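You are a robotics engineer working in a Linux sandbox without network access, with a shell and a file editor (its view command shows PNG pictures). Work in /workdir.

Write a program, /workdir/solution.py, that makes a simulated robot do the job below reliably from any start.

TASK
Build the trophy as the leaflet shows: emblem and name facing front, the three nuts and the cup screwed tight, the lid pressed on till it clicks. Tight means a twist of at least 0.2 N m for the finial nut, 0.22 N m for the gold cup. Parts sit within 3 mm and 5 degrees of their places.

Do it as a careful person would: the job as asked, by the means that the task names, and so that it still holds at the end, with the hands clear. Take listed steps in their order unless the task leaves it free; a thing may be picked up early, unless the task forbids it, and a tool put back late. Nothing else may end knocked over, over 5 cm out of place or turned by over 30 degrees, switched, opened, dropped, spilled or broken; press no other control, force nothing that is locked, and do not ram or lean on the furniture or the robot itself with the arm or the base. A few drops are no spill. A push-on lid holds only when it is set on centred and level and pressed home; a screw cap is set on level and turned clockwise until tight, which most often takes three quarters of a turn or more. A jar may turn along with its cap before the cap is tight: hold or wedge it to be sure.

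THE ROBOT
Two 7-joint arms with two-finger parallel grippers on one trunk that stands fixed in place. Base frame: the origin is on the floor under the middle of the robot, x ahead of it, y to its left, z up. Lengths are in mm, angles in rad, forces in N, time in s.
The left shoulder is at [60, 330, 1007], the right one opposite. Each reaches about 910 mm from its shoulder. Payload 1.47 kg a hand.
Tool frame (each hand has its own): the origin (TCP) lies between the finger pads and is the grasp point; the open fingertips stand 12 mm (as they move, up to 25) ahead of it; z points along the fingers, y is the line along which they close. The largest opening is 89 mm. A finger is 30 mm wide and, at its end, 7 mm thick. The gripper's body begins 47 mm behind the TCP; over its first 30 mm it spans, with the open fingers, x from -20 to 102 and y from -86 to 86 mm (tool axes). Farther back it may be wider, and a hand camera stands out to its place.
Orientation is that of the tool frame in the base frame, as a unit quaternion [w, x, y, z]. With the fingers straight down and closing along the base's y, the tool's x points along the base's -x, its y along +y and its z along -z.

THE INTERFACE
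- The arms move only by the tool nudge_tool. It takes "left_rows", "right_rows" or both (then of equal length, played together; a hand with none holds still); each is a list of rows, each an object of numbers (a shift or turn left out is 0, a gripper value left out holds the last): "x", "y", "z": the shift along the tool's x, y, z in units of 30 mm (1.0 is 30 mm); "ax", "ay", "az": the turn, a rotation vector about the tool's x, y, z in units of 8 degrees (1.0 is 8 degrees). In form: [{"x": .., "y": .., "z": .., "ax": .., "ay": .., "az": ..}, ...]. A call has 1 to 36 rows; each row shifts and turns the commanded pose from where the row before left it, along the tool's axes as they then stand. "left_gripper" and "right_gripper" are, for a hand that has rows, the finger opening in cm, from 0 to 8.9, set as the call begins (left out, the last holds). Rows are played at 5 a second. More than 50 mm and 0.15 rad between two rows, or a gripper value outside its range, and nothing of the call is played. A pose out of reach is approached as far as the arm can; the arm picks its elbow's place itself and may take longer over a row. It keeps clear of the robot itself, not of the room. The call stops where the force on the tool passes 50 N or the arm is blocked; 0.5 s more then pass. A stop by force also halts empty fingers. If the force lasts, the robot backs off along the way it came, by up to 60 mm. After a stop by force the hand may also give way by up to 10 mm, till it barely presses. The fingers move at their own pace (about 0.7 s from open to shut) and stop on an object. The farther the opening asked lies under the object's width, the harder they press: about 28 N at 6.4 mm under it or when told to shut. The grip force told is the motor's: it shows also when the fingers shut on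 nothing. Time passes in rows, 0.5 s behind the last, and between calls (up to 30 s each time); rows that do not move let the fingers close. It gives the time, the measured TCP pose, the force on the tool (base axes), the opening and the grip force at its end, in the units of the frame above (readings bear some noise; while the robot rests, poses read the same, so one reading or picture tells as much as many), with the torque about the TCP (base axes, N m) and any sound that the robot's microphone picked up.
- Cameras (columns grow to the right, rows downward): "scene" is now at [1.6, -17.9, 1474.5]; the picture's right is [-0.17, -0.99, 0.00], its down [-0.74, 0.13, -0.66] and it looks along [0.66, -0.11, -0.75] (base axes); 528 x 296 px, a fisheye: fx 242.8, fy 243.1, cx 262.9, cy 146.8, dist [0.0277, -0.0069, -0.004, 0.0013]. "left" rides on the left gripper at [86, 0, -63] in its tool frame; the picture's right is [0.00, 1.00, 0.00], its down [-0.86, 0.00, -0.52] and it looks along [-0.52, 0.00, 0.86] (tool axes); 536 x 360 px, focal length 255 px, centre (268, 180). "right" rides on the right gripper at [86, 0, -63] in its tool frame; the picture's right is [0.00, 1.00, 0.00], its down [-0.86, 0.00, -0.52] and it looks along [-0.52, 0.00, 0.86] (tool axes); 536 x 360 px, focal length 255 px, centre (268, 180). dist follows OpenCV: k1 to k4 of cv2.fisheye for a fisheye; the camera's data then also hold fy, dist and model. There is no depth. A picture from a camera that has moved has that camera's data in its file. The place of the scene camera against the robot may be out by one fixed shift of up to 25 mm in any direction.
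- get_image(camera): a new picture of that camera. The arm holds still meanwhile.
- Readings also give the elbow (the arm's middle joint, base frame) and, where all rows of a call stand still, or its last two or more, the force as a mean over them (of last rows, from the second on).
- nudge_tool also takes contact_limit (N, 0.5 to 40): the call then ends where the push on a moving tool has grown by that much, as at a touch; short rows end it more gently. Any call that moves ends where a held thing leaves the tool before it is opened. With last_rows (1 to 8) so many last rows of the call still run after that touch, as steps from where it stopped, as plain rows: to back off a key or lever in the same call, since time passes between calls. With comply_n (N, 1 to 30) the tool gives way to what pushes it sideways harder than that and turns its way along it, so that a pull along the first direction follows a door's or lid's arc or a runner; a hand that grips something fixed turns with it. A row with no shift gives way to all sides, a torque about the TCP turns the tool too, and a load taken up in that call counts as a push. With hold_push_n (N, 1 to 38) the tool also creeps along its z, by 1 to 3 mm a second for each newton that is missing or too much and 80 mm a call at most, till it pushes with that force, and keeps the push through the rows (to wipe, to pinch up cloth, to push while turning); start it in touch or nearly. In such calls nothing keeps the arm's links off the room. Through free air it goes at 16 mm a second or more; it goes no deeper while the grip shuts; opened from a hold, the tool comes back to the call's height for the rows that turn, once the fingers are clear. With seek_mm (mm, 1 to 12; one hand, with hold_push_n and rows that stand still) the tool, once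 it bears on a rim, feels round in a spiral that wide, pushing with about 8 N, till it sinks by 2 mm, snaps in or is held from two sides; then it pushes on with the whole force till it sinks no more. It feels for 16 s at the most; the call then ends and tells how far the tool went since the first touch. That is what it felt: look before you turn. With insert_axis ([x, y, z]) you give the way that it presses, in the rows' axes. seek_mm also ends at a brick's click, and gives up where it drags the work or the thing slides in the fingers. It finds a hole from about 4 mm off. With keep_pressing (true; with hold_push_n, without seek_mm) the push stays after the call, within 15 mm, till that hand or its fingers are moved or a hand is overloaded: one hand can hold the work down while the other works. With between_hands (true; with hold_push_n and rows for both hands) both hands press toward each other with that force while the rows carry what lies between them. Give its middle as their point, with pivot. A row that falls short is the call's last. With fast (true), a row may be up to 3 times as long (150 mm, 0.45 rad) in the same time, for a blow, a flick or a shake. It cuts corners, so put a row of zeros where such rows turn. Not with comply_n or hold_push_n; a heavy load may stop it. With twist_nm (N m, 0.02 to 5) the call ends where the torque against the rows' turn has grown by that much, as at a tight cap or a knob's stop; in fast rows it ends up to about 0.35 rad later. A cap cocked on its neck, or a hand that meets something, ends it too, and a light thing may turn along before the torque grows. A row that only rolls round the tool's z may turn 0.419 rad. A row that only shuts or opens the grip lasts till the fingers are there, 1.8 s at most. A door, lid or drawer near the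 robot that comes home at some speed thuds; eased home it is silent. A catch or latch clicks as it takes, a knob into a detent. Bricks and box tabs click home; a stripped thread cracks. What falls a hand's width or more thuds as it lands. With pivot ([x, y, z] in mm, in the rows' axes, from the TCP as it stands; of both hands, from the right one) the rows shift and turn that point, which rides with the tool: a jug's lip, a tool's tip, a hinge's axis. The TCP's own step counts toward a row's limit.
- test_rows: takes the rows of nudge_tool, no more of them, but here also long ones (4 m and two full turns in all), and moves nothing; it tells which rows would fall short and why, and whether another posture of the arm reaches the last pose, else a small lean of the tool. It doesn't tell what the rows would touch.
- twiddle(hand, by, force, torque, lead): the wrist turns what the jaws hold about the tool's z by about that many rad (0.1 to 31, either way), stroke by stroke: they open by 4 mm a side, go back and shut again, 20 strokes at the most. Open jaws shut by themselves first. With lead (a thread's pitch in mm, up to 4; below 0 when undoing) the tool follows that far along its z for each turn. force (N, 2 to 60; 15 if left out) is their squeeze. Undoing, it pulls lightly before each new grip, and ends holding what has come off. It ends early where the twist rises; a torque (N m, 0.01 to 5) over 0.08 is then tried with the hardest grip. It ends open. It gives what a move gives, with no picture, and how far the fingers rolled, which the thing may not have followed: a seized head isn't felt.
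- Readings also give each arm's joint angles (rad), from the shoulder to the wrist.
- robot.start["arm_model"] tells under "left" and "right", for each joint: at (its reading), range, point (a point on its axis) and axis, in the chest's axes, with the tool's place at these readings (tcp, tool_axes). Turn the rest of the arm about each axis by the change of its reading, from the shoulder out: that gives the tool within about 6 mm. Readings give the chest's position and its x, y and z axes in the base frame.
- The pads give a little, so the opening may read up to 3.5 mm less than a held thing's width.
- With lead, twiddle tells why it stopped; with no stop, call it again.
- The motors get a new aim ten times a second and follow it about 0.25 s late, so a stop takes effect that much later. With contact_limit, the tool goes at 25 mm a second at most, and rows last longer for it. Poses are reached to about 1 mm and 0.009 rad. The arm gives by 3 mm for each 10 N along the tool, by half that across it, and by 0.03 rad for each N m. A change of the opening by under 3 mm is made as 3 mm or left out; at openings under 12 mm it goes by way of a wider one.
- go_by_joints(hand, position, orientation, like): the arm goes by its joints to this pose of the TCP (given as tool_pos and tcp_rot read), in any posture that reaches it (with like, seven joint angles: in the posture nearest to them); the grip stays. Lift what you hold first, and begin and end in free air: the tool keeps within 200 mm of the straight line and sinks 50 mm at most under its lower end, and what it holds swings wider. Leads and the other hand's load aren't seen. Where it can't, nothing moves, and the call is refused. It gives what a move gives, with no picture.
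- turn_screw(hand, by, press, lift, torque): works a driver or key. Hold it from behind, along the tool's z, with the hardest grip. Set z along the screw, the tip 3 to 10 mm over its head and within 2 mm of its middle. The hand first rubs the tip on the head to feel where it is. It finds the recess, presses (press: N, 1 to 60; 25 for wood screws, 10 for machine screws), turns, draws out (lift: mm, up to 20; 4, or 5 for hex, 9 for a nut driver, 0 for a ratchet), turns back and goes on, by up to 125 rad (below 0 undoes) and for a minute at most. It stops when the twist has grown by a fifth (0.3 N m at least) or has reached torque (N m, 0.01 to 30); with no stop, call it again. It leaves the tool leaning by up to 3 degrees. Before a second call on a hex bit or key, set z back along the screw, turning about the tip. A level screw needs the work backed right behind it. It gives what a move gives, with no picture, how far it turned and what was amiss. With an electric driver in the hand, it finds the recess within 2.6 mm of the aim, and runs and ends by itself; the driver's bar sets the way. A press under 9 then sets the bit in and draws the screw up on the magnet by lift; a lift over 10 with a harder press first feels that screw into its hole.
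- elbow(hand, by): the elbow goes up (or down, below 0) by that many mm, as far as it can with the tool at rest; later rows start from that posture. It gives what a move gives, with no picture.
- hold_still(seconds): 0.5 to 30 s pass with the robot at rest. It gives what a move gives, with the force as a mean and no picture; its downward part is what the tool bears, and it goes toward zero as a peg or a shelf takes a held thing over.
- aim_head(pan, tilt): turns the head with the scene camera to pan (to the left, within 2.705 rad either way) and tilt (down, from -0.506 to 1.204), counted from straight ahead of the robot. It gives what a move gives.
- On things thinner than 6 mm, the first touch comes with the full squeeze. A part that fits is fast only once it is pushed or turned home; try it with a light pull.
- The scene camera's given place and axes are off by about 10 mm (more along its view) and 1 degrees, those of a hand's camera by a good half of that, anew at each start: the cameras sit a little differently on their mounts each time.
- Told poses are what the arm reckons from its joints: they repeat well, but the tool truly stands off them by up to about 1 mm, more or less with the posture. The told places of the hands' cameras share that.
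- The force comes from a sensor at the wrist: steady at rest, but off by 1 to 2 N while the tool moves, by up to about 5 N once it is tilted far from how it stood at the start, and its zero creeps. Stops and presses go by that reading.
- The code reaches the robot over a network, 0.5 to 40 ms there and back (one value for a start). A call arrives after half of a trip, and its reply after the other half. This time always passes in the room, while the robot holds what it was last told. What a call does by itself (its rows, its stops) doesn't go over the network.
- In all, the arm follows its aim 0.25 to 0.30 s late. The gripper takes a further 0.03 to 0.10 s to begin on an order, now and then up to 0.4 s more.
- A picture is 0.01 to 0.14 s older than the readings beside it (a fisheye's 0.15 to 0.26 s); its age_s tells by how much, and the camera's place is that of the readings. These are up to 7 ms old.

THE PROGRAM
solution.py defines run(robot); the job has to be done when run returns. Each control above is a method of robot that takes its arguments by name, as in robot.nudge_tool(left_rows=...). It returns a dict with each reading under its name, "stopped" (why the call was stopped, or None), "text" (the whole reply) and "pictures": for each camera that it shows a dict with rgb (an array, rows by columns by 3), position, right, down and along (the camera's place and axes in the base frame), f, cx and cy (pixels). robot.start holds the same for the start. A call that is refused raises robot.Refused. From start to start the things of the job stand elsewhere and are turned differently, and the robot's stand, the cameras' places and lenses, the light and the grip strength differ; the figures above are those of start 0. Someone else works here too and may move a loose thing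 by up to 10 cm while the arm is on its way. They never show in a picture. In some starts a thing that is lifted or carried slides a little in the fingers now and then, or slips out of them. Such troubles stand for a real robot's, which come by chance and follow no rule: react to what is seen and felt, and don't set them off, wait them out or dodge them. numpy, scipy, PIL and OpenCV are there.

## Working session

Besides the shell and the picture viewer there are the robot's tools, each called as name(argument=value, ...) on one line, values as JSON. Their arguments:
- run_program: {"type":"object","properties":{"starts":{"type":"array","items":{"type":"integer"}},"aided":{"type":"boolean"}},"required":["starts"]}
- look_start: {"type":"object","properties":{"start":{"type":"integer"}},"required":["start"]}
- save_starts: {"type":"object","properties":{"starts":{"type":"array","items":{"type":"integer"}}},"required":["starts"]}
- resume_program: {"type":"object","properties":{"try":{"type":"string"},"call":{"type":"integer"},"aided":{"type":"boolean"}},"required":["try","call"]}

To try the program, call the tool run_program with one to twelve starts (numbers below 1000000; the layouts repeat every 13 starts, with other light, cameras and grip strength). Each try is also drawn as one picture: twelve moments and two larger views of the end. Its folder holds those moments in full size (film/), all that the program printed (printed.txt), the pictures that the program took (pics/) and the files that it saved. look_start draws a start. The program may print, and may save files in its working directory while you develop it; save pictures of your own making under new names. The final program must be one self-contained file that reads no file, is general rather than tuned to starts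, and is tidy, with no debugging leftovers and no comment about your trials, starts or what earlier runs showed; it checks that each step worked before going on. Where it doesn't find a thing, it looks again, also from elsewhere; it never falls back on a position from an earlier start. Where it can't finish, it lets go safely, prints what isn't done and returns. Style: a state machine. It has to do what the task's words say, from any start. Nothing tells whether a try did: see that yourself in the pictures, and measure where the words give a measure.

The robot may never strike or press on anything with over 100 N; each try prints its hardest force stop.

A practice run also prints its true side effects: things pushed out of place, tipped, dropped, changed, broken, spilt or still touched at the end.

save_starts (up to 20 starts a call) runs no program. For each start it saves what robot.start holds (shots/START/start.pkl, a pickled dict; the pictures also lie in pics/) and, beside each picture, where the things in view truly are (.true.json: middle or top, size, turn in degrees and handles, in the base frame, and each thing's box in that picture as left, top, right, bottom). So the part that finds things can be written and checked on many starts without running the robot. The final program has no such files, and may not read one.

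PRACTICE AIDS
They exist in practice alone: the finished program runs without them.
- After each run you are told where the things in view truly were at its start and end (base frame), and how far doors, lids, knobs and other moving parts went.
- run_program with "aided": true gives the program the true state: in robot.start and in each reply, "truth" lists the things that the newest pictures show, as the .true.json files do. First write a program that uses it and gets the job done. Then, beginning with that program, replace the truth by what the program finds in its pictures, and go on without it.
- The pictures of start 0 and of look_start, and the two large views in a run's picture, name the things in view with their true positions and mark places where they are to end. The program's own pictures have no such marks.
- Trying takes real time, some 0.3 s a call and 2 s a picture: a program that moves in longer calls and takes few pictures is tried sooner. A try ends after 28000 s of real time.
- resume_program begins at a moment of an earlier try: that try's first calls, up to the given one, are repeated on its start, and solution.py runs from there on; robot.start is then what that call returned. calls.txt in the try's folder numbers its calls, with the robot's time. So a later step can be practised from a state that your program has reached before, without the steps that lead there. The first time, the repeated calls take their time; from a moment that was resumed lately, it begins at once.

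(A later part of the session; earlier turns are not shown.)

```bash
cd /workdir && cat src/c_vision.py
```

```text
# ---------------------------------------------------------------- vision

def fingertip(opening):
    """How far the fingertips stand ahead of the TCP: they swing on a parallel linkage."""
    return math.sqrt(55 ** 2 - (opening / 2 - 9) ** 2) - 30


class Mount:
    """The correction to a hand camera's told place, in the camera's own axes."""

    def __init__(self):
        self.pose, self.known = Pose(), False


class View:
    """A hand camera's picture, with the channels in which the parts' edges show."""

    def __init__(self, picture, mount, tool, opening):
        u, _, vt = np.linalg.svd(np.c_[picture['right'], picture['down'], picture['along']])
        self.told, self.mount = Pose(picture['position'], u @ vt), mount
        self.f, self.centre = picture['f'], np.array([picture['cx'], picture['cy']]) - 0.5
        self.tool, self.opening = tool, opening

        rgb = picture['rgb'].astype(np.float32)
        high, low = rgb.max(2), rgb.min(2)
        table = (high - low < 0.25 * high) & (high < 250) & (high > 0.6 * np.percentile(high, 80))
        white = np.median(rgb[table], 0) if table.sum() > 500 else np.full(3, 200, np.float32)
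        rgb = cv2.GaussianBlur(rgb * (200 / white), (0, 0), 0.6)
        r, g, b = rgb.transpose(2, 0, 1)
        light = rgb.max(2)
        yellow = (r + g) / 2 - b
        warmth = yellow / (light + 20)
        green = g - b > 1.08 * (r - b)
        self.masks = {'gold': (warmth > 0.2) & ~green, 'green': (warmth > 0.2) & green,
                      'blue': warmth < -0.14, 'dark': (light < 155) & (abs(warmth) < 0.2)}
        self.coloured = self.masks['gold'] & (r - g < 0.85 * (g - b)) | self.masks['green'] | self.masks['blue']
        chroma = yellow / np.sqrt(200 * (light + 20))
        self.channels = {'gold': chroma, 'green': chroma, 'blue': -chroma, 'dark': -light / 200}
        self.size = light.shape

    @property
    def camera(self):
        return self.told @ self.mount.pose

    def project(self, points):
        local = self.camera.inverse(points)
        return self.centre + self.f * local[..., :2] / np.maximum(local[..., 2:], 5)

    def ray(self, pixel):
        ray = self.camera.R @ np.append((np.asarray(pixel) - self.centre) / self.f, 1)
        return ray / np.linalg.norm(ray)

    def on_level(self, pixel, z):
        """Where a pixel's ray meets the height z."""
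        eye, ray = self.camera.p, self.ray(pixel)
        return eye + ray * (z - eye[2]) / min(ray[2], -0.05)

    def draw(self, solids):
        """The pixels that these convex point sets cover."""
        image = np.zeros(self.size, np.uint8)
        for points in solids:
            hull = cv2.convexHull(np.round(self.project(points) * 16).astype(np.int32))
            cv2.fillConvexPoly(image, hull, 1, shift=4)
        return image > 0

    def fingers(self):
        """The pixels that the fingers may cover."""
        m, half, tip = (1 if self.mount.known else 8), self.opening / 2, fingertip(self.opening)
        return self.draw(self.tool(np.vstack([box((-16 - m, 16 + m), (s * (half - m), s * (half + 8 + m)), [tip + m]),
                                              box((-16 - m, 16 + m), (s * (half - m), s * (half + 20 + m)), [-45])]))
                         for s in (1, -1))

    def hidden(self, covers=(), margin=1):
        """The pixels that the fingers or these solids may cover."""
        return cv2.dilate((self.fingers() | self.draw(covers)).view(np.uint8), np.ones((2 * margin + 1,) * 2)) > 0

    def fingertips(self):
        """The two fingers' ends as a thing, to be held against the picture."""
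        half = self.opening / 2
        solids = [(tint, box((-x, x), (s * (half + y0), s * (half + y1)), zs)) for s in (1, -1)
                  for tint, x, y0, y1, zs in (('dark', 14, 0, 2, (1.1, 30)), ('dark', 16.1, 2, 7, (1.8, 30)),
                                              (None, 16, 2, 13, (15, 60)), (None, 16, -1, 13, (27, 60)))]
        return Thing(Shape('fingertips', solids), self.tool @ Pose(fingertip(self.opening) * Z, turn(X, 180)))

    def sample(self, image, pixels):
        return ndimage.map_coordinates(image, [pixels[..., 1], pixels[..., 0]], order=1, mode='nearest')

    def contains(self, pixels, margin=3):
        return ((pixels > margin) & (pixels < np.array(self.size[::-1]) - 1 - margin)).all(-1)


class Edges:
    """A thing's outline in one view, each point matched to the nearest edge of its colour."""

    SHRINK = {'gold': 0.8, 'green': 0.8, 'blue': 1.2, 'dark': 0}  # px by which blur draws an edge inward

    def __init__(self, view, thing, hidden, span):
        shape = thing.shape
        pieces = shape.solids + shape.holes
        hulls = [self.hull(view, thing.pose(points)) for _, points in pieces]
        eye = thing.pose.inverse(view.camera.p)
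        found = []
        for i, (tint, points) in enumerate(pieces):
            is_hole = i >= len(shape.solids)
            if tint is None or (is_hole and (eye[2] - points[0, 2]) * (points[0, 2] - 0.1) < 0):
                continue
            local, normals = self.along(points, *hulls[i])
            pixels = view.project(thing.pose(local))
            seen = view.contains(pixels) & (view.sample(hidden, pixels) < 0.1)
            for j, (other, solid) in enumerate(shape.solids):
                covers = solid[:, 2].max() > points[:, 2].max() + 1 or (other == tint and not is_hole)
                if j != i and covers:
                    seen &= ~self.inside(hulls[j][1], pixels, 1.5 if other != tint else 0.5)
            shrunk = pixels[seen] - normals[seen] * (0.6 if is_hole else self.SHRINK[tint])
            offsets, strength = self.search(view, view.channels[tint], shrunk, normals[seen],
                                            min(span, 4) if is_hole else span)
            found.append((local[seen], normals[seen], pixels[seen] + offsets[:, None] * normals[seen],
                          offsets, strength, np.full(seen.sum(), is_hole)))
        self.local, self.normals, self.pixels, self.offsets, self.strength, self.of_hole = map(np.concatenate, zip(*found))
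        self.weights = np.clip((self.strength - 0.015) / 0.03, 0, 1)

    @staticmethod
    def hull(view, points):
        pixels = view.project(points)
        order = cv2.convexHull(pixels.astype(np.float32), returnPoints=False, clockwise=False)[:, 0]
        return order, pixels[order]

    @staticmethod
    def along(points, order, corners):
        """Evenly spaced points on a hull, with their outward normals in the picture."""
        sides = np.roll(corners, -1, 0) - corners
        lengths = np.linalg.norm(sides, axis=1) + 1e-9
        ends = np.cumsum(lengths)
        at = np.linspace(0, ends[-1], int(np.clip(ends[-1] / 2, 12, 160)), endpoint=False)
        k = np.searchsorted(ends, at, side='right')
        share = (1 - (ends[k] - at) / lengths[k])[:, None]
        local = points[order[k]] * (1 - share) + points[np.roll(order, -1)[k]] * share
        return local, sides[k][:, ::-1] * (1, -1) / lengths[k, None]

    @staticmethod
    def inside(corners, pixels, margin):
        sides = np.roll(corners, -1, 0) - corners
        normals = sides[:, ::-1] * (1, -1) / (np.linalg.norm(sides, axis=1)[:, None] + 1e-9)
        return (pixels @ normals.T - (corners * normals).sum(1)).max(1) < margin

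    @staticmethod
    def search(view, channel, pixels, normals, span):
        """The steepest fall of the channel along each normal, to a fraction of a pixel."""
        steps = np.arange(-span - 1.5, span + 1.6, 0.5)
        profile = view.sample(channel, pixels[:, None] + normals[:, None] * steps[:, None])
        fall = ndimage.gaussian_filter1d((profile[:, :-2] - profile[:, 2:]), 1, axis=1)
        a, b, c, steps = fall[:, :-2], fall[:, 1:-1], fall[:, 2:], steps[2:-2]
        peaks = b * ((b >= a) & (b >= c))
        best = np.arange(len(pixels)), (peaks / (1 + (steps / (1.5 * span)) ** 2)).argmax(1)
        fraction = np.clip((a - c)[best] / np.minimum((a - 2 * b + c)[best], -1e-6), -1, 1)
        return steps[best[1]] + 0.25 * fraction, peaks[best]

    def response(self):
        """How much edge lies near the outline."""
        return (np.minimum(self.strength, 0.12) * np.where(self.of_hole, 3, 1)).sum()

    def agreement(self):
        """The share of the visible outline that lies on an edge, and how many points are visible."""
        outer = ~self.of_hole
        return ((abs(self.offsets) < 1.3) & (self.weights > 0.3) & outer).sum() / max(outer.sum(), 1), outer.sum()


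def freedom(x=0, y=0, z=0, rx=0, ry=0, rz=0, axes=np.eye(3)):
    """The motions that a fit may give a thing, each scaled by its likely size (mm, degrees)."""
    sizes = np.array([x, y, z, *np.radians([rx, ry, rz])])
    return (np.kron(np.eye(2), axes) * sizes)[:, sizes > 0]


def jacobian(view, points, normals, about):
    """Misfit of outline points across their edges, and its change with a twist about a point."""
    camera = view.camera
    q = camera.inverse(points)
    slope = np.c_[normals, -(normals * q[:, :2]).sum(1) / q[:, 2]] * (view.f / q[:, 2:]) @ camera.R.T
    return np.c_[slope, np.cross(points - about, slope)]


def fit(views, things, freedoms, spans=(6, 3, 2, 2), covers=(), mount=None):
    """Moves the things (and a camera's mount, if given) till their outlines lie on the views' edges.

    Returns, for each thing, the share of its outline that matches and the number of points seen.
    """
    hidden = [view.hidden(covers).astype(np.float32) for view in views]
    starts = np.cumsum([0] + [f.shape[1] for f in freedoms])
    count = starts[-1] + (6 if mount else 0)
    mount_sizes = np.array([4, 4, 4, 0.012, 0.012, 0.012])
    moved = np.zeros(count)
    for span in (*spans, None):
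        matches = [(view, i, thing, Edges(view, thing, mask, span or 2)) for view, mask in zip(views, hidden)
                   for i, thing in enumerate(things) if view.contains(view.project(thing.middle), -60)]
        if span is None:
            break
        if mount:
            matches += [(view, None, tips, Edges(view, tips, 0 * hidden[0], 1.5 * span))
                        for view, tips in ((view, view.fingertips()) for view in views)]
        for _ in range(3):
            H, g = np.eye(count), moved.copy()
            for view, i, thing, edges in matches:
                points = thing.pose(edges.local)
                misfit = ((view.project(points) - edges.pixels) * edges.normals).sum(1)
                J = np.zeros((len(misfit), count))
                if i is not None:
                    J[:, starts[i]:starts[i + 1]] = jacobian(view, points, edges.normals, thing.middle) @ freedoms[i]
                if mount:
                    J[:, -6:] = (-jacobian(view, points, edges.normals, view.camera.p)
                                 @ np.kron(np.eye(2), view.camera.R) * mount_sizes)
                w = edges.weights / (1 + (misfit / (0.3 * span)) ** 2)
                H += J.T @ (J * w[:, None])
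                g += J.T @ (w * misfit)
            step = -np.linalg.solve(H, g)
            moved += step
            for i, thing in enumerate(things):
                twist = freedoms[i] @ step[starts[i]:starts[i + 1]]
                thing.pose = thing.pose.twisted(twist[:3], twist[3:], thing.middle)
            if mount:
                twist = step[-6:] * mount_sizes
                mount.pose = mount.pose @ Pose().twisted(twist[:3], twist[3:], np.zeros(3))
    tally = np.zeros((len(things), 2))
    for _, i, _, edges in matches:
        share, seen = edges.agreement()
        tally[i] += share * seen, seen
    return [(float(good / max(seen, 1)), int(seen)) for good, seen in tally]


def on_table(thing):
    return freedom(x=5, y=5, rz=8 if thing.shape.period or thing.pose.lean > 1 else 0)


class Blob:
    """A patch of one tint in a view, to which shapes can be held."""

    def __init__(self, view, pixels, blind):
        self.view, self.pixels, self.blind = view, pixels, blind
        self.area, self.centre = self.measure(pixels)

    @staticmethod
    def measure(pixels):
        m = cv2.moments(pixels.view(np.uint8), True)
        return m['m00'], np.array([m['m10'], m['m01']]) / max(m['m00'], 1)

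    def overlap(self, thing):
        """Shared area over joint area, the ratio of the areas, and the centre of the thing's patch."""
        patch = self.view.draw(map(thing.pose, thing.shape.marks)) & ~self.blind
        area, centre = self.measure(patch)
        shared = np.count_nonzero(patch & self.pixels)
        return shared / (area + self.area - shared), area / self.area, centre

    def match(self, shape, table):
        """The shape, standing where it covers this blob best, and how well; None if it doesn't suit."""
        view, level = self.view, table + np.vstack(shape.marks)[:, 2].mean()
        whole = len(shape.marks) == len(shape.solids)
        foot = view.on_level(self.centre, level) * (1, 1, 0) + table * Z
        best, thing = 0.5 if whole else 0.3, None
        for yaw in range(-90, 90, 15) if shape.period and whole else [0]:
            trial = Thing(shape, upright(foot, yaw))
            _, ratio, centre = self.overlap(trial)
            if not 0.3 < ratio < 3.3:
                break
            trial.pose.p += view.on_level(self.centre, level) - view.on_level(centre, level)
            overlap = self.overlap(trial)[0]
            if overlap > best:
                best, thing = overlap, trial
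        if thing is None or coverage(thing, {view: self.blind}) < 0.55:
            return None
        if not whole:
            fit([view], [thing], [freedom(x=5, y=5)], spans=(8, 4) if shape is DECK else (3,))
            thing = best_turned(thing, {view: self.blind})
        (share, seen), = fit([view], [thing], [on_table(thing)], spans=(7, 4, 2))
        score = (share + (self.overlap(thing)[0] if whole else coverage(thing, {view: self.blind}))) / 2
        return (score + (not whole), thing) if seen >= 20 and score > 0.7 else None


def best_turned(thing, blinds):
    """The standing thing, turned as its edges show it; `blinds` gives the views, each with its hidden pixels."""
    shape, hidden = thing.shape, {view: blind.astype(np.float32) for view, blind in blinds.items()}
    trials = [Thing(shape, upright(thing.pose.p, yaw - shape.period / 2)) for yaw in range(0, shape.period, 5)]
    return max(trials, key=lambda trial: sum(Edges(view, trial, hidden[view], 3).response() for view in hidden))


def coverage(thing, blinds):
    """The share of the thing's visible pixels that have one of its tints."""
    tinted = visible = 0
    for view, blind in blinds.items():
        patch = view.draw(thing.pose(points) for tint, points in thing.shape.solids if tint) & ~blind
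        tinted += np.count_nonzero(patch & np.any([view.masks[tint] for tint in thing.shape.tints], 0))
        visible += np.count_nonzero(patch)
    return tinted / max(visible, 1)


def detect(view, shapes, table, covers=()):
    """What stands on the table in this view, as (score, thing), the best reading of each blob."""
    blind, found = view.hidden(covers, 3 if covers else 0), []
    for tint in {shape.tint for shape in shapes}:
        mask = cv2.morphologyEx((view.masks[tint] & ~blind).view(np.uint8), cv2.MORPH_CLOSE, np.ones((3, 3)))
        for contour in cv2.findContours(mask, cv2.RETR_EXTERNAL, cv2.CHAIN_APPROX_SIMPLE)[0]:
            if cv2.contourArea(contour) < 90:
                continue
            blob = Blob(view, (cv2.drawContours(np.zeros_like(mask), [contour], -1, 1, -1) > 0) & ~blind, blind)
            readings = filter(None, (blob.match(shape, table) for shape in shapes if shape.tint == tint))
            found += sorted(readings, key=lambda reading: -reading[0])[:1]
    return found


def gather(views, shapes, table, covers=()):
    """The things that the views show: (thing, {view: where that view alone puts it}), the surest first."""
    groups = []
    sightings = [(score, thing, view) for view in views for score, thing in detect(view, shapes, table, covers)]
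    for _, thing, view in sorted(sightings, key=lambda sighting: -sighting[0]):
        for first, places in groups:
            if first.shape is thing.shape and view not in places and flat(first.middle - thing.middle) < 24:
                places[view] = thing.middle
                break
        else:
            groups.append((thing, {view: thing.middle}))
    return groups


def calibrate(views, table):
    """Sets a hand camera's mount so that its views agree. Returns the table's height, None if they don't."""
    mount = views[0].mount
    groups = [group for group in gather(views, LAID_OUT, table) if len(group[1]) > 1 and group[0].shape in LANDMARKS]
    if len(groups) < 3:
        return None
    sights = [(view, i, view.project(p)) for i, (_, places) in enumerate(groups) for view, p in places.items()]
    middles = np.array([thing.middle for thing, _ in groups])

    def misfit(x):
        mount.pose = Pose().twisted(x[:3], x[3:6] / 300, np.zeros(3))
        points = middles + np.c_[x[6:].reshape(-1, 2), np.zeros(len(middles))]
        return np.concatenate([view.project(points[i]) - pixel for view, i, pixel in sights] + [x / 8])

    x = least_squares(misfit, np.zeros(6 + 2 * len(groups)), loss='soft_l1').x
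    misfit(x)
    things = [Thing(thing.shape, thing.pose.shifted((*shift, 0))) for (thing, _), shift in zip(groups, x[6:].reshape(-1, 2))]
    scores = fit(views, things, [freedom(x=5, y=5, z=3)] * len(things), spans=(5, 4, 3, 2), mount=mount)
    things = [thing for thing, (share, _) in zip(things, scores) if share > 0.65]
    if len(things) < 3:
        return None
    mount.known = True
    level = np.median([thing.pose.p[2] for thing in things])
    table = level if abs(level - table) > 4 else table
    for thing in things:
        thing.pose.p[2] = table
    fit(views, things, [freedom(x=5, y=5)] * len(things), spans=(2, 2), mount=mount)
    return table


def survey(views, shapes, table, covers=()):
    """The things on which two or more views agree, the best first; none of them overlap."""
    rated = []
    for thing, places in gather(views, shapes, table, covers):
        fit(list(places), [thing], [on_table(thing)], spans=(3, 2), covers=covers)
        (share, _), = fit(views, [thing], [on_table(thing)], spans=(2,), covers=covers)
        if share > 0.4 and len(places) > 1:
            rated.append((share + 0.05 * min(len(places), 4) + (thing.shape in (BASE, DECK)), thing))
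    things = []
    for _, thing in sorted(rated, key=lambda pair: -pair[0]):
        if all(flat(thing.middle - other.middle) > (70 if other.shape in (BASE, DECK) else 20) for other in things):
            thing.pose = upright(thing.pose.p, wrap(thing.pose.yaw, thing.shape.period or 1))
            things.append(thing)
    return things


def shows(views, thing, covers=(), least=1.2):
    """Says whether the views show the thing at its place, and sets that place right if so."""
    trial = Thing(thing.shape, thing.pose)
    (share, seen), = fit(views, [trial], [on_table(thing)], covers=covers)
    there = seen > 15 and share + coverage(trial, {view: view.hidden(covers) for view in views}) > least
    if there:
        thing.pose = trial.pose
    return there


def strays(view, zone, known):
    """Says whether the view shows something coloured in a zone of the table, other than the known solids."""
    tinted = np.any([view.masks[tint] for tint in ('gold', 'green', 'blue')], 0)
    odd = tinted & view.draw([zone]) & ~view.hidden(known, 6)
    return np.count_nonzero(cv2.erode(odd.view(np.uint8), np.ones((4, 4)))) > 40


# ---------------------------------------------------------------- finding what has fallen or been moved

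def coloured_solids(things):
    return [thing.pose(points) for thing in things for tint, points in thing.shape.solids
            if tint != 'dark' and thing.shape is not HOLDER]


def clues(views, known, points):
    """The places among these points at which the views agree on something coloured and unknown, the clearest first."""
    coloured, solids = coloured_solids(known), [solid for thing in known for solid in thing.solids]
    votes = np.zeros((2, len(points)))
    for view in views:
        pixels = view.project(points)
        inside = view.contains(pixels)
        columns, rows = np.round(pixels[inside]).astype(int).T
        votes[0, inside] += (view.coloured & ~view.hidden(coloured, 3))[rows, columns]
        votes[1, inside] += ~(view.coloured | view.hidden(solids))[rows, columns]
    likely = (votes[0] >= 2) & (votes[0] >= 3 * votes[1])
    points, weights, places = points[likely], (votes[0] - 1.5 * votes[1])[likely] ** 3, []
    while len(points):
        distances = np.linalg.norm((points - points[weights.argmax()]) * (1, 1, 0.5), axis=1)
        near = distances < 30
        places.append((weights[near].sum(), np.average(points[near], 0, weights[near])))
        points, weights = points[distances > 55], weights[distances > 55]
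    return [place for weight, place in sorted(places, key=lambda entry: -entry[0]) if weight > 40]


def blob_near(view, spot, covers):
    """The coloured patch that a view shows round a spot."""
    blind = view.hidden(covers, 2)
    mask = cv2.morphologyEx((view.coloured & ~blind).view(np.uint8), cv2.MORPH_CLOSE, np.ones((3, 3)))
    labels = ndimage.label(cv2.morphologyEx(ndimage.binary_fill_holes(mask).view(np.uint8), cv2.MORPH_OPEN, np.ones((3, 3))))[0]
    near = labels[view.draw([lathe((22, -10), (22, 10), at=spot)])]
    return Blob(view, np.isin(labels, near[near > 0]) & ~blind, blind)


def attitudes(shape):
    leans = (0, 20) if shape is DECK else range(0, 91 if shape.reversible else 181, 30)
    for lean, roll in itertools.product(leans, range(0, 180, 45) if shape.period == 180 else [0]):
        for yaw in range(0, 360, 20) if lean % 180 else range(0, 45, 15) if shape.period == 180 else [0]:
            yield turn(Z, yaw) @ turn(Y, lean) @ turn(Z, roll)


def examine(views, spot, shapes, known, table):
    """The one of these shapes, in whatever attitude, that the views show near a spot; None if none suits."""
    covers = coloured_solids(known)
    blobs = [blob for blob in (blob_near(view, spot, covers) for view in views) if blob.area > 60]
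    if len(blobs) < 2:
        return None
    across = [np.eye(3) - np.outer(ray, ray) for ray in (blob.view.ray(blob.centre) for blob in blobs)]
    centre = np.linalg.solve(sum(across), sum(A @ blob.view.camera.p for A, blob in zip(across, blobs)))

    def overlap(thing):
        return np.mean([blob.overlap(thing)[0] for blob in blobs])

    def rated(thing, free):
        (share, _), = fit(views, [thing], [free], spans=(10, 7, 4, 3, 2), covers=covers)
        return (share + overlap(thing)) / 2 - 0.03 * max(table - 2 - thing.bottom, 0), thing

    readings = []
    for shape in shapes:
        middle = np.vstack([skin(points) for points in shape.marks]).mean(0)
        trials = sorted((Thing(shape, Pose(centre - R @ middle, R)) for R in attitudes(shape)), key=overlap)
        readings += [rated(trial, freedom(5, 5, 5, 15, 15, 15)) for trial in trials[-8:]]
    score, thing = max(readings, key=lambda reading: reading[0])
    if thing.shape.reversible and thing.pose.lean > 90:
        thing = thing.flipped(X)
    if thing.pose.lean < 45:
        level = table if thing.bottom < table + 4 else thing.pose.p[2]
        standing = Thing(thing.shape, upright((*thing.middle[:2], level), thing.pose.yaw))
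        if thing.shape is DECK:
            standing = best_turned(standing, {blob.view: blob.blind for blob in blobs})
        standing_score = rated(standing, on_table(standing))[0]
        if standing_score > score - 0.05:
            score, thing = standing_score, standing
    if not thing.shape.period:
        thing.pose = Pose(thing.pose.p, turn(Z, bearing(thing.pose.R[:, 2])) @ turn(Y, thing.pose.lean))
    if thing.bottom < table + 2.5:
        thing.pose = thing.pose.shifted((table - thing.bottom) * Z)
    if thing.shape.face is not None:
        thing = max(thing, thing.flipped(Z), key=lambda trial: faces_show(views, trial))
    return thing if score > 0.55 else None


def faces_show(views, thing):
    """How far the views bear out that the thing's front is where it is taken to be, and not at its back."""
    evidence = 0
    for view, (side, sign) in itertools.product(views, ((thing, 1), (thing.flipped(Z), -1))):
        face = side.pose(thing.shape.face)
        if (view.camera.p - face[0]) @ side.pose.R[:, 0] < 0:
            patch = view.draw([face]) & ~view.hidden()
            evidence += sign * (np.count_nonzero(patch & ~view.masks['gold']) - 0.25 * np.count_nonzero(patch))
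    return evidence
```

```bash
cd /workdir && cat src/d_arm.py
```

```text
# ---------------------------------------------------------------- the arms

class Trouble(Exception):
    """A step went wrong, in a way that a fresh look and another try may mend."""


class Slip(Trouble):
    """The held part has left the fingers."""


def pointing(azimuth, tilt=0):
    """Tool axes: fingers down, the camera toward the azimuth, the fingertips swung toward it by the tilt."""
    return turn(Z, azimuth) @ turn(Y, -tilt) @ np.diag([1.0, -1, -1])


def azimuth_of(pose):
    return wrap(bearing(pose.R[:, 1]) + 90)


def tilt_of(R):
    return math.degrees(math.atan2(R[2, 0], -R[2, 2]))


def between(a, b, share):
    """A pose on the way from a to b; the wrist never rolls through the back, where its joint ends."""
    first, last = azimuth_of(a), azimuth_of(b)
    A, B = turn(Z, -first) @ a.R, turn(Z, -last) @ b.R
    rest = A @ Rotation.from_rotvec(share * rotvec(A.T @ B)).as_matrix()
    return Pose(a.p + share * (b.p - a.p), turn(Z, first + share * (last - first)) @ rest)


def hand_boxes(opening):
    """The hand as boxes in the tool's frame (middles, half sizes); y counts as its absolute value."""
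    half, tip = opening / 2, fingertip(opening)
    spans = np.array([[(-16, 16), (half, half + 8), (tip - 15, tip)],
                      [(-16, 16), (half, half + 14), (tip - 38, tip - 15)],
                      [(-16, 16), (half, half + 26), (tip - 52, tip - 38)],
                      [(-16, 16), (half, half + 38), (tip - 60, tip - 52)],
                      [(-15, 15), (half, half + 44), (tip - 66, tip - 60)],
                      [(-15, 15), (half, half + 50), (tip - 100, tip - 66)],
                      [(-20, 20), (-53, 53), (-77, -47)],
                      [(20, 106), (-16, 16), (-100, -47)],
                      [(-40, 40), (-53, 53), (-300, -77)]])
    return spans.mean(2), np.diff(spans, axis=2)[..., 0] / 2


def clearance(tool, opening, points):
    """The least distance from the hand to the points."""
    local = tool.inverse(points)
    local = local[(abs(local[:, :2]) < 135).all(1) & (local[:, 2] < 55)]
    local[:, 1] = abs(local[:, 1])
    middles, halves = hand_boxes(opening)
    beyond = abs(local[:, None] - middles) - halves
    distances = np.linalg.norm(np.maximum(beyond, 0), axis=2) + np.minimum(beyond.max(2), 0)
    return distances.min(initial=25)


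def underhang(R, opening):
    """How far the hand, with these axes, reaches below its TCP; behind the fingertips, with some to spare."""
    middles, halves = hand_boxes(opening)
    lows = middles[:, 0] * R[2, 0] + middles[:, 2] * R[2, 2] - middles[:, 1] * abs(R[2, 1]) - halves @ abs(R[2])
    return -min(lows[0], lows[2:].min() - 4)


class Arm:
    """One arm: its readings, the pose it was last told, its camera and what it holds."""

    POSTURE = [0, -0.2, 0, 2.0, 0, 1.2, 0]
    UPPER, FORE, SPAN = 297.6, 351.2, 638  # the two long links, and the most that the wrist gets from the shoulder

    def __init__(self, robot, name):
        self.robot, self.name, self.side = robot, name, 1 if name == 'left' else -1
        self.shoulder = np.array([60, 330 * self.side, 1007])
        self.rest = Pose((440, 330 * self.side, 1040), pointing(0))
        self.mount = Mount()
        self.load = None  # the held thing, with its pose in the tool's frame
        self.gripped = 0  # the opening on it
        self.read(robot.start)
        self.aim = self.pose

    def read(self, reply):
        w, x, y, z = reply[self.name + '_tcp_rot']
        self.pose = Pose(reply[self.name + '_tool_pos'], Rotation.from_quat([x, y, z, w]).as_matrix())
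        self.opening, self.joints = reply[self.name + '_width'], reply[self.name + '_joint angles']
        self.force, self.moment = np.array(reply[self.name + '_force']), np.array(reply[self.name + '_moment'])
        self.stopped, self.text = reply['stopped'] or '', reply['text']

    def look(self):
        return View(self.robot.get_image(camera=self.name)['pictures'][self.name], self.mount, self.pose, self.opening)

    def take(self, load):
        self.load, self.gripped = load, self.opening

    @property
    def held(self):
        return Thing(self.load.shape, self.pose @ self.load.pose)

    @property
    def contorted(self):
        return self.joints[5] < 0.05 or abs(self.joints[4]) > 2

    def wrist(self, pose):
        """Where the wrist stands from the shoulder, for a pose of the tool."""
        along, out = pose.R[:, 2], (pose.p - self.shoulder) * (1, 1, 0)
        across = out - (out @ along) * along
        return pose.p - 246.6 * along - 76 * across / np.linalg.norm(across) - self.shoulder

    def room(self, pose, opening, points):
        """The least distance from the hand or the wrist to the points."""
        to_wrist = np.linalg.norm(points - self.shoulder - self.wrist(pose), axis=1).min()
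        return min(clearance(pose, opening, points), to_wrist - 75)

    def radial(self, point):
        return bearing(point - self.shoulder)

    def azimuths(self, point):
        """The least and the greatest azimuth to which the wrist rolls at a point."""
        return max(self.radial(point) - 148, -167), min(self.radial(point) + 148, 167)

    def underside(self, pose):
        """The direction, square to the forearm, in which the wrist usually bends."""
        wrist = self.wrist(pose)
        span = np.linalg.norm(wrist)
        drop = math.acos(np.clip((self.FORE ** 2 + span ** 2 - self.UPPER ** 2) / (2 * self.FORE * span), -1, 1))
        drop += math.radians(12.75) - math.atan2(wrist[2], flat(wrist))
        return -math.sin(drop) * wrist * (1, 1, 0) / flat(wrist) - math.cos(drop) * Z

    def spare_bend(self, pose):
        """By how many degrees the wrist stays clear of the straight line, where it would flip."""
        return math.degrees(math.asin(np.clip(pose.R[:, 2] @ self.underside(pose), -1, 1))) - 8

    def slack(self, pose):
        """How far (mm) a pose lies inside the arm's reach."""
        least, most = self.azimuths(pose.p)
        if not least <= azimuth_of(pose) <= most:
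            return -1
        return min(self.SPAN - np.linalg.norm(self.wrist(pose)), 3 * self.spare_bend(pose))

    def within_reach(self, pose):
        """The pose, bent down and drawn toward the shoulder as far as it has to be."""
        for _ in range(2):
            axis = np.cross(pose.R[:, 2], self.underside(pose))
            pose = Pose(pose.p, turn(axis / np.linalg.norm(axis), max(-self.spare_bend(pose), 0)) @ pose.R)
        wrist = self.wrist(pose)
        excess = flat(wrist) - math.sqrt(max(self.SPAN ** 2 - wrist[2] ** 2, 0))
        return pose.shifted(-max(excess, 0) * wrist * (1, 1, 0) / flat(wrist))

    def play(self, poses, grip=None, **options):
        """Plays one row for each pose; says whether all were played."""
        if grip is not None:
            options[self.name + '_gripper'] = float(np.clip(grip, 0, 89)) / 10
        for first in range(0, len(poses), 36):
            rows = []
            for pose in poses[first:first + 36]:
                step = self.aim.inverse @ pose
                values = (*step.p / 30, *rotvec(step.R) / math.radians(8))
                rows.append(dict(zip(('x', 'y', 'z', 'ax', 'ay', 'az'), map(float, values))))
                self.aim = pose
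            self.read(self.robot.nudge_tool(**{self.name + '_rows': rows}, **options))
            if "on the row's line" in self.stopped:
                self.aim = Pose((*self.aim.p[:2], self.pose.p[2]), self.aim.R)
            elif self.stopped or 'hold_push_n' in options:
                self.aim = self.pose
            if self.load and abs(self.opening - self.gripped) > 3.5:
                raise Slip(f'the {self.load.shape.name} left the fingers')
            if self.stopped:
                return False
        return True

    def line(self, goal, step, start=None, degrees=7.5):
        """Poses from the start to the goal, at most a step (mm) and so many degrees apart."""
        start = start or self.aim
        swing = abs(azimuth_of(goal) - azimuth_of(start))
        bend = math.degrees(np.linalg.norm(rotvec(between(start, goal, 0.01).R.T @ start.R))) * 100
        count = math.ceil(max(np.linalg.norm(goal.p - start.p) / step, max(swing, bend) / degrees, 1))
        return [between(start, goal, (i + 1) / count) for i in range(count)]

    def follow(self, poses, grip=None):
        """Goes through free air."""
        rows = [row for a, b in zip([self.aim] + poses, poses) for row in self.line(b, 45, a, 8.4)]
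        played = self.play(rows, grip)
        off = np.linalg.norm(self.pose.p - self.aim.p) + 100 * np.linalg.norm(rotvec(self.aim.R.T @ self.pose.R))
        if not played or off > 12:
            raise Trouble(f'the {self.name} arm did not get where it was sent: {self.stopped or "out of reach"}')
        self.aim = between(self.aim, self.pose, 0.3)

    def move(self, goal, step=15):
        self.follow(self.line(goal, step))

    def settle(self, goal, within=0.6):
        """Goes to a pose nearby and takes out what the joints' friction leaves over."""
        self.move(goal, step=12)
        for _ in range(3):
            miss, skew = goal.p - self.pose.p, rotvec(goal.R @ self.pose.R.T)
            if flat(miss) < within and np.linalg.norm(skew) < 0.01:
                break
            self.play([self.aim.twisted(0.7 * miss, 0.5 * skew, self.aim.p)])

    def lower(self, by, force, step=2.5):
        """Goes straight down till it has gone so far or meets the force; says whether it met it."""
        return not self.play(self.line(self.aim.shifted(-by * Z), step), contact_limit=force)

    def nudge(self, by):
        self.play([self.aim.shifted(by)])

    def spin(self, degrees, sink=0, grip=None, **options):
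        """Rolls the upright hand, once its fingers are at the new opening; says whether it rolled all the way."""
        start, shares = self.aim, np.linspace(0, 1, math.ceil(abs(degrees) / 23.5) + 1)[1:]
        poses = [Pose(start.p - share * sink * Z, turn(Z, share * degrees) @ start.R) for share in shares]
        return self.play([start] * (0 if grip is None else 3) + poses, grip, **options)

        self.play([self.aim], opening)

    def twiddle(self, **options):
        self.read(self.robot.twiddle(hand=self.name, **options))
        self.aim = self.pose

    def go_by_joints(self, pose):
        x, y, z, w = map(float, Rotation.from_matrix(pose.R).as_quat())
        self.read(self.robot.go_by_joints(hand=self.name, position=pose.p.tolist(), orientation=[w, x, y, z],
                                          like=self.POSTURE))
        self.aim = self.pose
```

```bash
cd /workdir && cat src/e_plan.py
```

```text
# ---------------------------------------------------------------- the leaflet

class Grip:
    """A way to hold a part: its width there, the fingertips' height on it, and how the hand may stand to it.

    `bearings` are the hand's azimuths against the part's own axes, None if any will do.
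    `square` tells that the fingers turn the part square to themselves; `play` is how far they open to let go.
    """

    def __init__(self, width, low, tilts, bearings=None, square=False, play=10):
        self.width, self.low, self.tilts, self.bearings, self.square, self.play = width, low, tilts, bearings, square, play
        self.opening = min(width + 18, 89)

    def tool(self, part, azimuth, tilt):
        back, R = np.clip(tilt / 3.5, -8, 8), pointing(azimuth, tilt)
        height = self.low + (16 - abs(back)) * abs(math.sin(math.radians(tilt)))
        return Pose(part.p + height * Z - R @ (-back, 0, fingertip(self.width)), R)

    def tilted(self, tilts):
        return Grip(self.width, self.low, tilts, self.bearings, self.square, self.play)


class Clasp(Grip):
    """A way to hold a part however it lies: about a point of its axis, closing across that axis or along it.

    `lean` is how far from upright the part may be let go, and still come to stand.
    """

    def __init__(self, width, height, lean=0, bearings=range(0, 360, 15), lengthwise=False):
        super().__init__(width, height, range(-180, 180, 10), (0, 180) if lengthwise else bearings, square=True)
        self.centre, self.lean, self.axes = height * Z, lean, turn(X, 90 * lengthwise)
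        self.opening = min(width + (28 if width > 50 else 16), 89)
        aside, depth = np.array(list(itertools.product((0, 6, -6, 10, -10, 13, -13, 15, -15), (10, 7, 5, 3, 1.2)))).T
        self.offsets = np.c_[aside, 0 * aside, fingertip(width) - depth]  # where that point may lie between the pads
        self.firmness = np.minimum(16 - abs(aside), 7) + np.minimum(depth, 7)


MILD, ANY = (0, 8, 16, 24, 32), (0, 8, 16, 24, 32, 40, 44, 48, -12, -24)
GRIPS = {PLATE: Grip(4.2, 16, [0], (-90, 90), square=True), MEDALLION: Grip(9, 48, [0], (-90, 90), square=True, play=6),
         RING: Grip(35, 1.5, MILD), GREEN_COLUMN: Grip(26, 44, MILD), BLUE_COLUMN: Grip(26, 44, MILD),
         DECK: Grip(33.5, 12.5, MILD), NUT: Grip(25.7, 3, [0]), STEM: Grip(30.8, 1.5, MILD), COLLAR: Grip(29, 1.5, MILD),
         CUP: Grip(60.8, 45, [0], [*range(60, 121, 15), *range(-120, -59, 15)], play=17),
         LID: Grip(14.6, 18.5, MILD)}
SHIFTING_GRIPS = {shape: grip.tilted(ANY) for shape, grip in GRIPS.items() if shape is not PLATE}
SHIFTING_GRIPS[MEDALLION] = Grip(42, 26, ANY, (0, 180), square=True)
SHIFTING_GRIPS[CUP] = Grip(60.8, 50, ANY, [*range(45, 136, 9), *range(-135, -44, 9)])
COLUMN_CLASPS = Clasp(26, 56), Clasp(26, 42), Clasp(26, 25), Clasp(69.8, 35, lengthwise=True)
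CLASPS = {PLATE: [Clasp(4.2, 26, 0, (-90, 90)), *(Clasp(80, height, 0, (0, 180)) for height in (20, 32))],
          MEDALLION: [Clasp(9, 50, 0, (-90, 90)), Clasp(42, 35.7, 10, (0, 180)), Clasp(22, 9, 10, (0, 90, 180, 270))],
          RING: [Clasp(35, 6, 50), Clasp(11.7, 6, lengthwise=True)], COLLAR: [Clasp(29, 5, 50), Clasp(9.7, 5, lengthwise=True)],
          GREEN_COLUMN: COLUMN_CLASPS, BLUE_COLUMN: COLUMN_CLASPS, DECK: [Clasp(33.5, 22.5, 10)], NUT: [Clasp(25.7, 7, 40)],
          STEM: [Clasp(30.8, 3, 30)], CUP: [Clasp(60.8, 56, 10), Clasp(60.8, 64.5, 10)],
          LID: [Clasp(60.4, 6.5, 50), Clasp(14.6, 26, 20)]}


class Step:
    """One part to fit. `seat` is its place on the base; `entry` is how far above that it meets its rod, slot or thread.

    `drop` is how far above the seat the hand has to stop; `yaws` are the turns at which the part may be set on.
    """

    def __init__(self, where, shape, seat, entry, drop=0, yaws=range(-165, 166, 15), finish='slide'):
        self.name, self.shape, self.seat = f'{where} {shape.name}'.strip(), shape, np.array(seat, float)
        self.entry, self.drop, self.yaws, self.finish = entry, drop, yaws, finish


def on_rods(tier, shapes, height, **details):
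    return [Step(f'{tier} {where}'.strip(), shape, rod + height * Z, ROD_TOP - height, **details)
            for where, shape, rod in zip(('rear', 'right', 'left'), shapes, RODS)]


STEPS = [Step('', PLATE, (SLOT_X, 0, SLAB_TOP), 7.5, yaws=[0], finish='slot'),
         Step('', MEDALLION, (0, 0, SLAB_TOP), 7.5, drop=1.5, yaws=[0], finish='slot'),
         *on_rods('lower', [RING] * 3, SLAB_TOP, drop=48),
         *on_rods('', [GREEN_COLUMN, BLUE_COLUMN, BLUE_COLUMN], 41),
         *on_rods('upper', [RING] * 3, 111),
         Step('', DECK, 123 * Z, 18, yaws=(0, 120, -120)),
         *on_rods('', [NUT] * 3, 132.5, drop=8.5, yaws=[160], finish='screw'),
         Step('', STEM, 147.5 * Z, 43.5),
         Step('', COLLAR, 173.3 * Z, 17.7),
         Step('', CUP, 183 * Z, 8, drop=8, yaws=[34], finish='screw'),
         Step('', LID, 244.2 * Z, 4.8, finish='press')]


# ---------------------------------------------------------------- planning

WORK = np.array([635, -56, 0])  # where the base is within an upright hand's reach, and still wholly on the table
FRONT, RIGHT, LEFT = 546, -630, 590  # the table's edges
PICK_HOVER, SEAT_HOVER = 55, 14


class Bench:
    """What is known of the table: the base with the parts fitted to it, the loose things, the leaflet behind."""

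    def __init__(self):
        self.table, self.base, self.fitted, self.loose = 740, None, [], []
        self.deck_shift = np.zeros(3)  # the deck has some play on the rods
        self.passing = []  # things that are about where they are taken to be, and have yet to be looked at
        self.last_held = {}  # for each kind, its pose when it last left the fingers
        self.failures = []  # the stances of plans that went wrong
        self.ys = np.arange(-60, 520, 12)
        self.back = np.full(len(self.ys), 765.0)  # up to this x, the table is known to be free of the leaflet

    def seat(self, step, yaw=0):
        on_deck = step.seat[2] > 120 and flat(step.seat) < 1
        return (self.base.pose @ upright(step.seat, yaw)).shifted(self.deck_shift * on_deck)

    @property
    def trophy(self):
        return [self.base] + [Thing(step.shape, self.seat(step)) for step in self.fitted] if self.base else []

    def solids(self, things=None):
        return [points for thing in (self.trophy + self.loose if things is None else things) for points in thing.solids]

    def obstacles(self, without=None):
        leaflet = [np.c_[self.back + 0.55 * h, self.ys, np.full(len(self.ys), self.table + h)] for h in range(0, 300, 12)]
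        return np.vstack(leaflet + [thing.skin for thing in self.trophy + self.loose + self.passing if thing is not without])

    def missing(self):
        """The kinds of which not every one is accounted for."""
        shapes = [thing.shape for thing in self.trophy + self.loose]
        return [kind for kind, count in KIT.items() if shapes.count(kind) < count]

    def lacking(self):
        return [kind for kind in self.missing() if kind is not HOLDER]

    def add(self, thing):
        """Takes over a thing that has been found; says whether one of its kind was missing."""
        x, y, _ = thing.middle
        if thing.shape is FULL_HOLDER:
            return self.add(Thing(HOLDER, thing.pose)) and self.add(Thing(PLATE, thing.pose.shifted(6 * Z)))
        if thing.shape not in self.missing() or not (FRONT - 15 < x < 1000 and RIGHT < y < LEFT):
            return False
        if thing.shape is PLATE and thing.pose.lean > 45 and PLATE in self.last_held:  # it topples over its long edge
            thing = max(thing, thing.flipped(X), key=lambda plate: plate.pose.R[:, 1] @ self.last_held[PLATE].R[:, 1])
        if thing.shape is BASE:
            self.base = thing
        else:
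            self.loose.append(thing)
            self.back = np.maximum(self.back, x + 25 - 0.35 * abs(self.ys - y))
        return True

    def forget(self, thing):
        self.loose = [other for other in self.loose if other is not thing]

    def doubt(self, thing):
        """Has a loose thing looked for anew."""
        if thing in self.loose:
            self.forget(thing)
            self.passing = [thing]

    def review(self, views, extra):
        """Drops the things that the views no longer show, and adds the missing ones that can only stand upright."""
        known = self.trophy + extra + self.loose

        def stays(thing):
            others = [other for other in known if other is not thing and other.shape not in (BASE, DECK, HOLDER)]
            return shows(views, thing, self.solids(others))

        self.loose = list(filter(stays, self.loose))
        if self.base and not self.fitted and not extra and not stays(self.base):
            self.base = None
        kinds = [kind for kind in self.missing() if kind in (BASE, HOLDER)] if known else LAID_OUT
        for thing in survey(views, kinds, self.table, coloured_solids(self.trophy + self.loose)):
            self.add(thing)

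    def resting_places(self):
        """Points just above the table, and all over the trophy."""
        table = box(np.arange(FRONT - 5, 960, 5), np.arange(RIGHT, LEFT, 5), self.table + np.array([3, 12, 21]))
        span = np.arange(-100, 101, 5)
        return np.vstack([table, self.base.pose(box(span, span, np.arange(33, 160, 9)))])

    def spares(self, shape):
        return [thing for thing in self.loose if thing.shape is shape]

    def fallen(self):
        return [thing for thing in self.loose if thing.pose.lean > 1 or thing.pose.p[2] > self.table + 8]

    def neighbours(self, thing):
        """The loose things that stand close to this one, the nearest first."""
        tree = cKDTree(thing.skin[:, :2])
        gaps = {other: tree.query(other.skin[:, :2])[0].min() for other in self.loose if other is not thing}
        return sorted((other for other in gaps if gaps[other] < 40), key=gaps.get)

    def zone(self, centre, radius):
        """A round patch of the table, short of the leaflet."""
        points = lathe((radius, self.table), at=centre * (1, 1, 0))
        points[:, 0] = np.minimum(points[:, 0], np.interp(points[:, 1], self.ys, self.back, left=2000))
        return points

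    @property
    def base_placed(self):
        return bool(self.fitted) or (flat(self.base.pose.p - WORK) < 3 and abs(self.base.pose.yaw) < 3)

    def sweep(self):
        """The corners of the base where it stands and at the work place."""
        corners = box((-88, 82), (-81, 81), [0])
        return np.vstack([self.base.pose(corners), corners + WORK + self.table * Z])

    def sweep_gap(self, points):
        sides = ConvexHull(self.sweep()[:, :2]).equations
        return (points[..., :2] @ sides[:, :2].T + sides[:, 2]).max(-1)

    def in_the_way(self):
        """The loose things that the base would push, or that would be hard to take once the trophy stands beside them."""
        return [thing for thing in self.loose if self.sweep_gap(thing.skin).min() < (-2 if thing.shape is DECK else 10)
                or flat(thing.pose.p - WORK) < 138]

    def free_spots(self, thing, arm):
        """Places for a thing that leave room round it and that the arm reaches with an upright hand, the best first."""
        radius = thing.shape.radius
        spots = box(np.arange(FRONT, 780, 15), np.arange(RIGHT, 500, 15), [self.table])
        gaps = cKDTree(self.obstacles(thing)[:, :2]).query(spots[:, :2])[0]
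        gaps = np.min([gaps, spots[:, 0] - FRONT, spots[:, 1] - RIGHT], 0) - radius
        merits = np.minimum(gaps, 45) - 0.05 * np.linalg.norm(spots - thing.pose.p, axis=1)
        apart = (np.linalg.norm((spots - WORK)[:, :2], axis=1) > 150 + radius) & (self.sweep_gap(spots) > 35 + radius)
        for i in np.argsort(-merits):
            if apart[i] and gaps[i] > 15 and arm.slack(Pose(spots[i] + 150 * Z, pointing(0))) > 15:
                yield spots[i]

    def route(self, arm, goal, opening):
        """The lowest clear way to a pose, as the poses of its rise and those of the rest."""
        points = self.obstacles()
        tree = cKDTree(points) if arm.load else None
        hanging = arm.load.skin if arm.load else box((-16, 16), (-50, 50), [25])

        def gap(poses, width):
            gaps = [arm.room(pose, width, points) for pose in poses]
            gaps += [tree.query(pose(hanging), distance_upper_bound=25)[0].min() for pose in poses if tree]
            return min(gaps, default=25)

        best, tried = (4, None), None
        for height in range(40 if arm.load else 85, 400, 15):
            lifts = [max(self.table + height - end(hanging)[:, 2].min(), 0) for end in (arm.aim, goal)]
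            if lifts == tried:
                continue
            tried, first, last = lifts, arm.aim.shifted(lifts[0] * Z), goal.shifted(lifts[1] * Z)
            rise, over, fall = ([arm.within_reach(pose) for pose in arm.line(b, step, a)] if needed else []
                                for a, b, step, needed in ((arm.aim, first, 22, lifts[0]), (first, last, 30, True),
                                                           (last, goal, 22, lifts[1])))
            least = min(gap(over, max(opening, arm.opening)), gap(rise, arm.opening) + 9, gap(fall, opening) + 9)
            if least > best[0]:
                best = least, (rise, over + fall)
            if least > 12:
                break
        if best[1] is None:
            raise Trouble(f'there is no clear way for the {arm.name} hand')
        return best[1]


class Plan:
    """How an arm takes a thing, and where it takes it: to a step's seat, or to a spot on the table in some attitude."""

    def __init__(self, arm, thing, grip, tool, attitude=np.eye(3)):
        self.arm, self.thing, self.grip, self.attitude = arm, thing, grip, attitude
        self.step = self.place = None
        any_way_round = not thing.shape.period and not isinstance(grip, Clasp)
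        self.facing = upright((0, 0, 0), (azimuth_of(tool) - thing.pose.yaw) * any_way_round)
        self.hold = tool.inverse @ self.part
        self.stance = thing.shape, arm, round(tilt_of(tool.R) / 8), round(azimuth_of(tool) / 30)

    @property
    def part(self):
        """The part's pose where it is; a round one that stands counts as facing the hand's way."""
        return self.thing.pose @ self.facing

    @property
    def tool(self):
        return self.part @ self.hold.inverse

    @property
    def manner(self):
        """What all plans share that hold the part alike."""
        return self.arm, self.thing.shape, *np.round(self.hold.R, 2).flat


def feasible(bench, options):
    """Of the options (effort, plan), those within reach: the ones with ample room first, and among them the easiest."""
    rated = []
    for effort, plan in options:
        arm, tool = plan.arm, plan.tool
        slack = min(arm.slack(tool), arm.slack(tool.shifted(PICK_HOVER * Z)))
        if slack > 1:
            effort += (0.08 * abs(azimuth_of(tool) - arm.radial(tool.p)) + max(12 - slack, 0)
                       + 0.05 * abs(tool.p[1] - arm.shoulder[1]) + 0.1 * flat(plan.part.p - WORK)
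                       + 5 * bench.failures.count(plan.stance))
            rated.append((effort, plan))
    obstacles, tight = functools.cache(bench.obstacles), []
    for _, plan in sorted(rated, key=lambda entry: entry[0]):
        tools = [plan.tool.shifted(h * Z) for h in (0, 28, PICK_HOVER)]
        gap = min(plan.arm.room(tool, plan.grip.opening, obstacles(plan.thing)) for tool in tools)
        if gap > 13:
            yield plan
        elif gap > 3:
            tight.append((gap - bench.failures.count(plan.stance), plan))
    for _, plan in sorted(tight, key=lambda entry: -entry[0]):
        yield plan


def picks(arms, things, grip):
    """The options for taking one of these standing things."""
    for thing, arm, tilt in itertools.product(things, arms, grip.tilts):
        for azimuth in [thing.pose.yaw + b for b in grip.bearings] if grip.bearings else range(-165, 166, 15):
            yield abs(tilt), Plan(arm, thing, grip, grip.tool(thing.pose, azimuth, tilt))


def laid(shape, spot, R):
    """The pose in which a shape with these axes touches the table at a spot."""
    return Pose(spot - R @ (Z * shape.height / 2) * (1, 1, 0) - (shape.points @ R[2]).min() * Z, R)


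def rightings(bench, arms, thing, stand):
    """The options for taking a fallen thing so that it can be stood up or, if not `stand`, be laid on its side."""
    shape, points = thing.shape, thing.skin
    lying = thing.pose.lean if abs(thing.pose.lean - 90) < 20 else 90

    def passes(tool, clasp):
        return clearance(tool, clasp.width + 8, points) > 0.5 and all(
            clearance(tool.shifted(h * Z), clasp.opening, points) > 1.5 for h in (0, 10, 20, 35))

    for clasp in CLASPS[shape]:
        for aside, angle in itertools.product(clasp.bearings, clasp.tilts):
            grasp = clasp.axes @ pointing(aside, angle)  # the tool's axes in the part's
            first = thing.pose.R @ grasp
            if abs(first[2, 1]) > 0.55 or not -36 < tilt_of(first) < 82:
                continue
            ways = {}
            for last in (pointing(0, tilt) for tilt in range(-30, 81, 10)):
                place = laid(shape, bench.table * Z, last @ grasp.T)
                if place.lean > clasp.lean + 1 if stand else abs(place.lean - lying) > 6:
                    continue
                effort = (tilt_of(first) ** 2 + tilt_of(last) ** 2) / 150 + 0.3 * place.lean * stand + 60 * abs(first[2, 1])
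                lowest = np.min([pose(clasp.centre)[2] - clasp.offsets @ R[2] - underhang(R, clasp.width)
                                 for pose, R in ((thing.pose, first), (place, last))], 0)
                for i in np.flatnonzero(lowest > bench.table + 0.4):
                    way = effort - 3 * clasp.firmness[i], i, place.R
                    ways[clasp.offsets[i, 0]] = min(way, ways.get(clasp.offsets[i, 0], way), key=lambda w: w[0])
            for effort, i, attitude in sorted(ways.values(), key=lambda w: w[0]):
                tool = Pose(thing.pose(clasp.centre) - first @ clasp.offsets[i], first)
                if passes(tool, clasp):
                    yield from ((effort, Plan(arm, thing, clasp, tool, attitude)) for arm in arms)
                    break


def landing(arm, hold, opening, places, heights, obstacles):
    """The best of these poses for a held part that has to pass through the heights above it; None if none will do."""
    best = -np.inf, None
    for place in places:
        tools = [(place @ hold.inverse).shifted(h * Z) for h in heights]
        slack = min(map(arm.slack, tools))
        if slack > 0:
            gap = min(arm.room(tool, opening, obstacles) for tool in tools)
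            merit = min(gap, 12) + min(slack, 12) / 2 - 0.03 * abs(azimuth_of(tools[0]) - arm.radial(place.p))
            if gap > 1 and merit > best[0]:
                best = merit, place
    return best[1]


def first_with_place(plans, place_for):
    """The first of the plans for which a place is found; None if there is none."""
    failed = set()
    for plan in plans:
        if plan.manner not in failed:
            plan.place = place_for(plan)
            if plan.place:
                return plan
            failed.add(plan.manner)
    return None


def plan_step(bench, arms, step, spares):
    """A plan that takes a spare part straight to the step's seat."""
    grip, seats = GRIPS[step.shape], [bench.seat(step, yaw) for yaw in step.yaws]

    def seat_for(plan):
        plan.step = step
        if step.finish == 'screw' and plan.hold.inverse.yaw + step.yaws[0] < 0:
            return None  # the wrist would have no room left to turn
        return landing(plan.arm, plan.hold, grip.width + grip.play, seats, (step.drop, step.entry + SEAT_HOVER),
                       bench.obstacles(plan.thing))

    return first_with_place(feasible(bench, picks(arms, spares, grip)), seat_for)


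def spot_for(bench, arms, plan):
    """Where the plan's part can be set down, handy for what is to be done with it next; None if there is no such place."""
    arm, thing, obstacles = plan.arm, plan.thing, bench.obstacles(plan.thing)
    home = arms[1] if thing.shape in (DECK, NUT, STEM, COLLAR, CUP, LID) else arms[0]

    def any_way(spot, user):
        return range(-180, 180, 20)

    def top_aside(spot, user):  # the top of a lying part points to where a hand can lean over to take it
        hands = [Pose(spot + 25 * Z, pointing(user.radial(spot) + aside, -30)) for aside in (-100, -70, -40, 40, 70, 100)]
        return [azimuth_of(hand) - bearing(plan.attitude[:, 2]) for hand in hands
                if user.slack(hand.shifted(70 * Z)) > 5 and user.room(hand, 89, obstacles) > 10]

    users = [home] + [arm] * (isinstance(plan.grip, Clasp) and arm is not home)
    for yaws, user in itertools.product([top_aside] * (Pose(R=plan.attitude).lean > 60) + [any_way], users):
        for spot in itertools.islice(bench.free_spots(thing, user), 50):
            places = [laid(thing.shape, spot, turn(Z, yaw) @ plan.attitude) for yaw in yaws(spot, user)]
            place = landing(arm, plan.hold, plan.grip.opening, places, (0, PICK_HOVER), obstacles)
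            if place:
                return place
    return None


def plan_shift(bench, arms, things):
    """A plan that sets one of these standing things down at a handier place."""
    plans = (plan for thing in things if thing.shape in SHIFTING_GRIPS and thing not in bench.fallen()
             for plan in feasible(bench, picks(arms, [thing], SHIFTING_GRIPS[thing.shape])))
    return first_with_place(plans, functools.partial(spot_for, bench, arms))


def plan_righting(bench, arms, thing):
    """A plan that stands a fallen thing up, or else lays it down so that it can be stood up next."""
    plans = (plan for stand in (True, False) for plan in feasible(bench, rightings(bench, arms, thing, stand)))
    return first_with_place(plans, functools.partial(spot_for, bench, arms))
```

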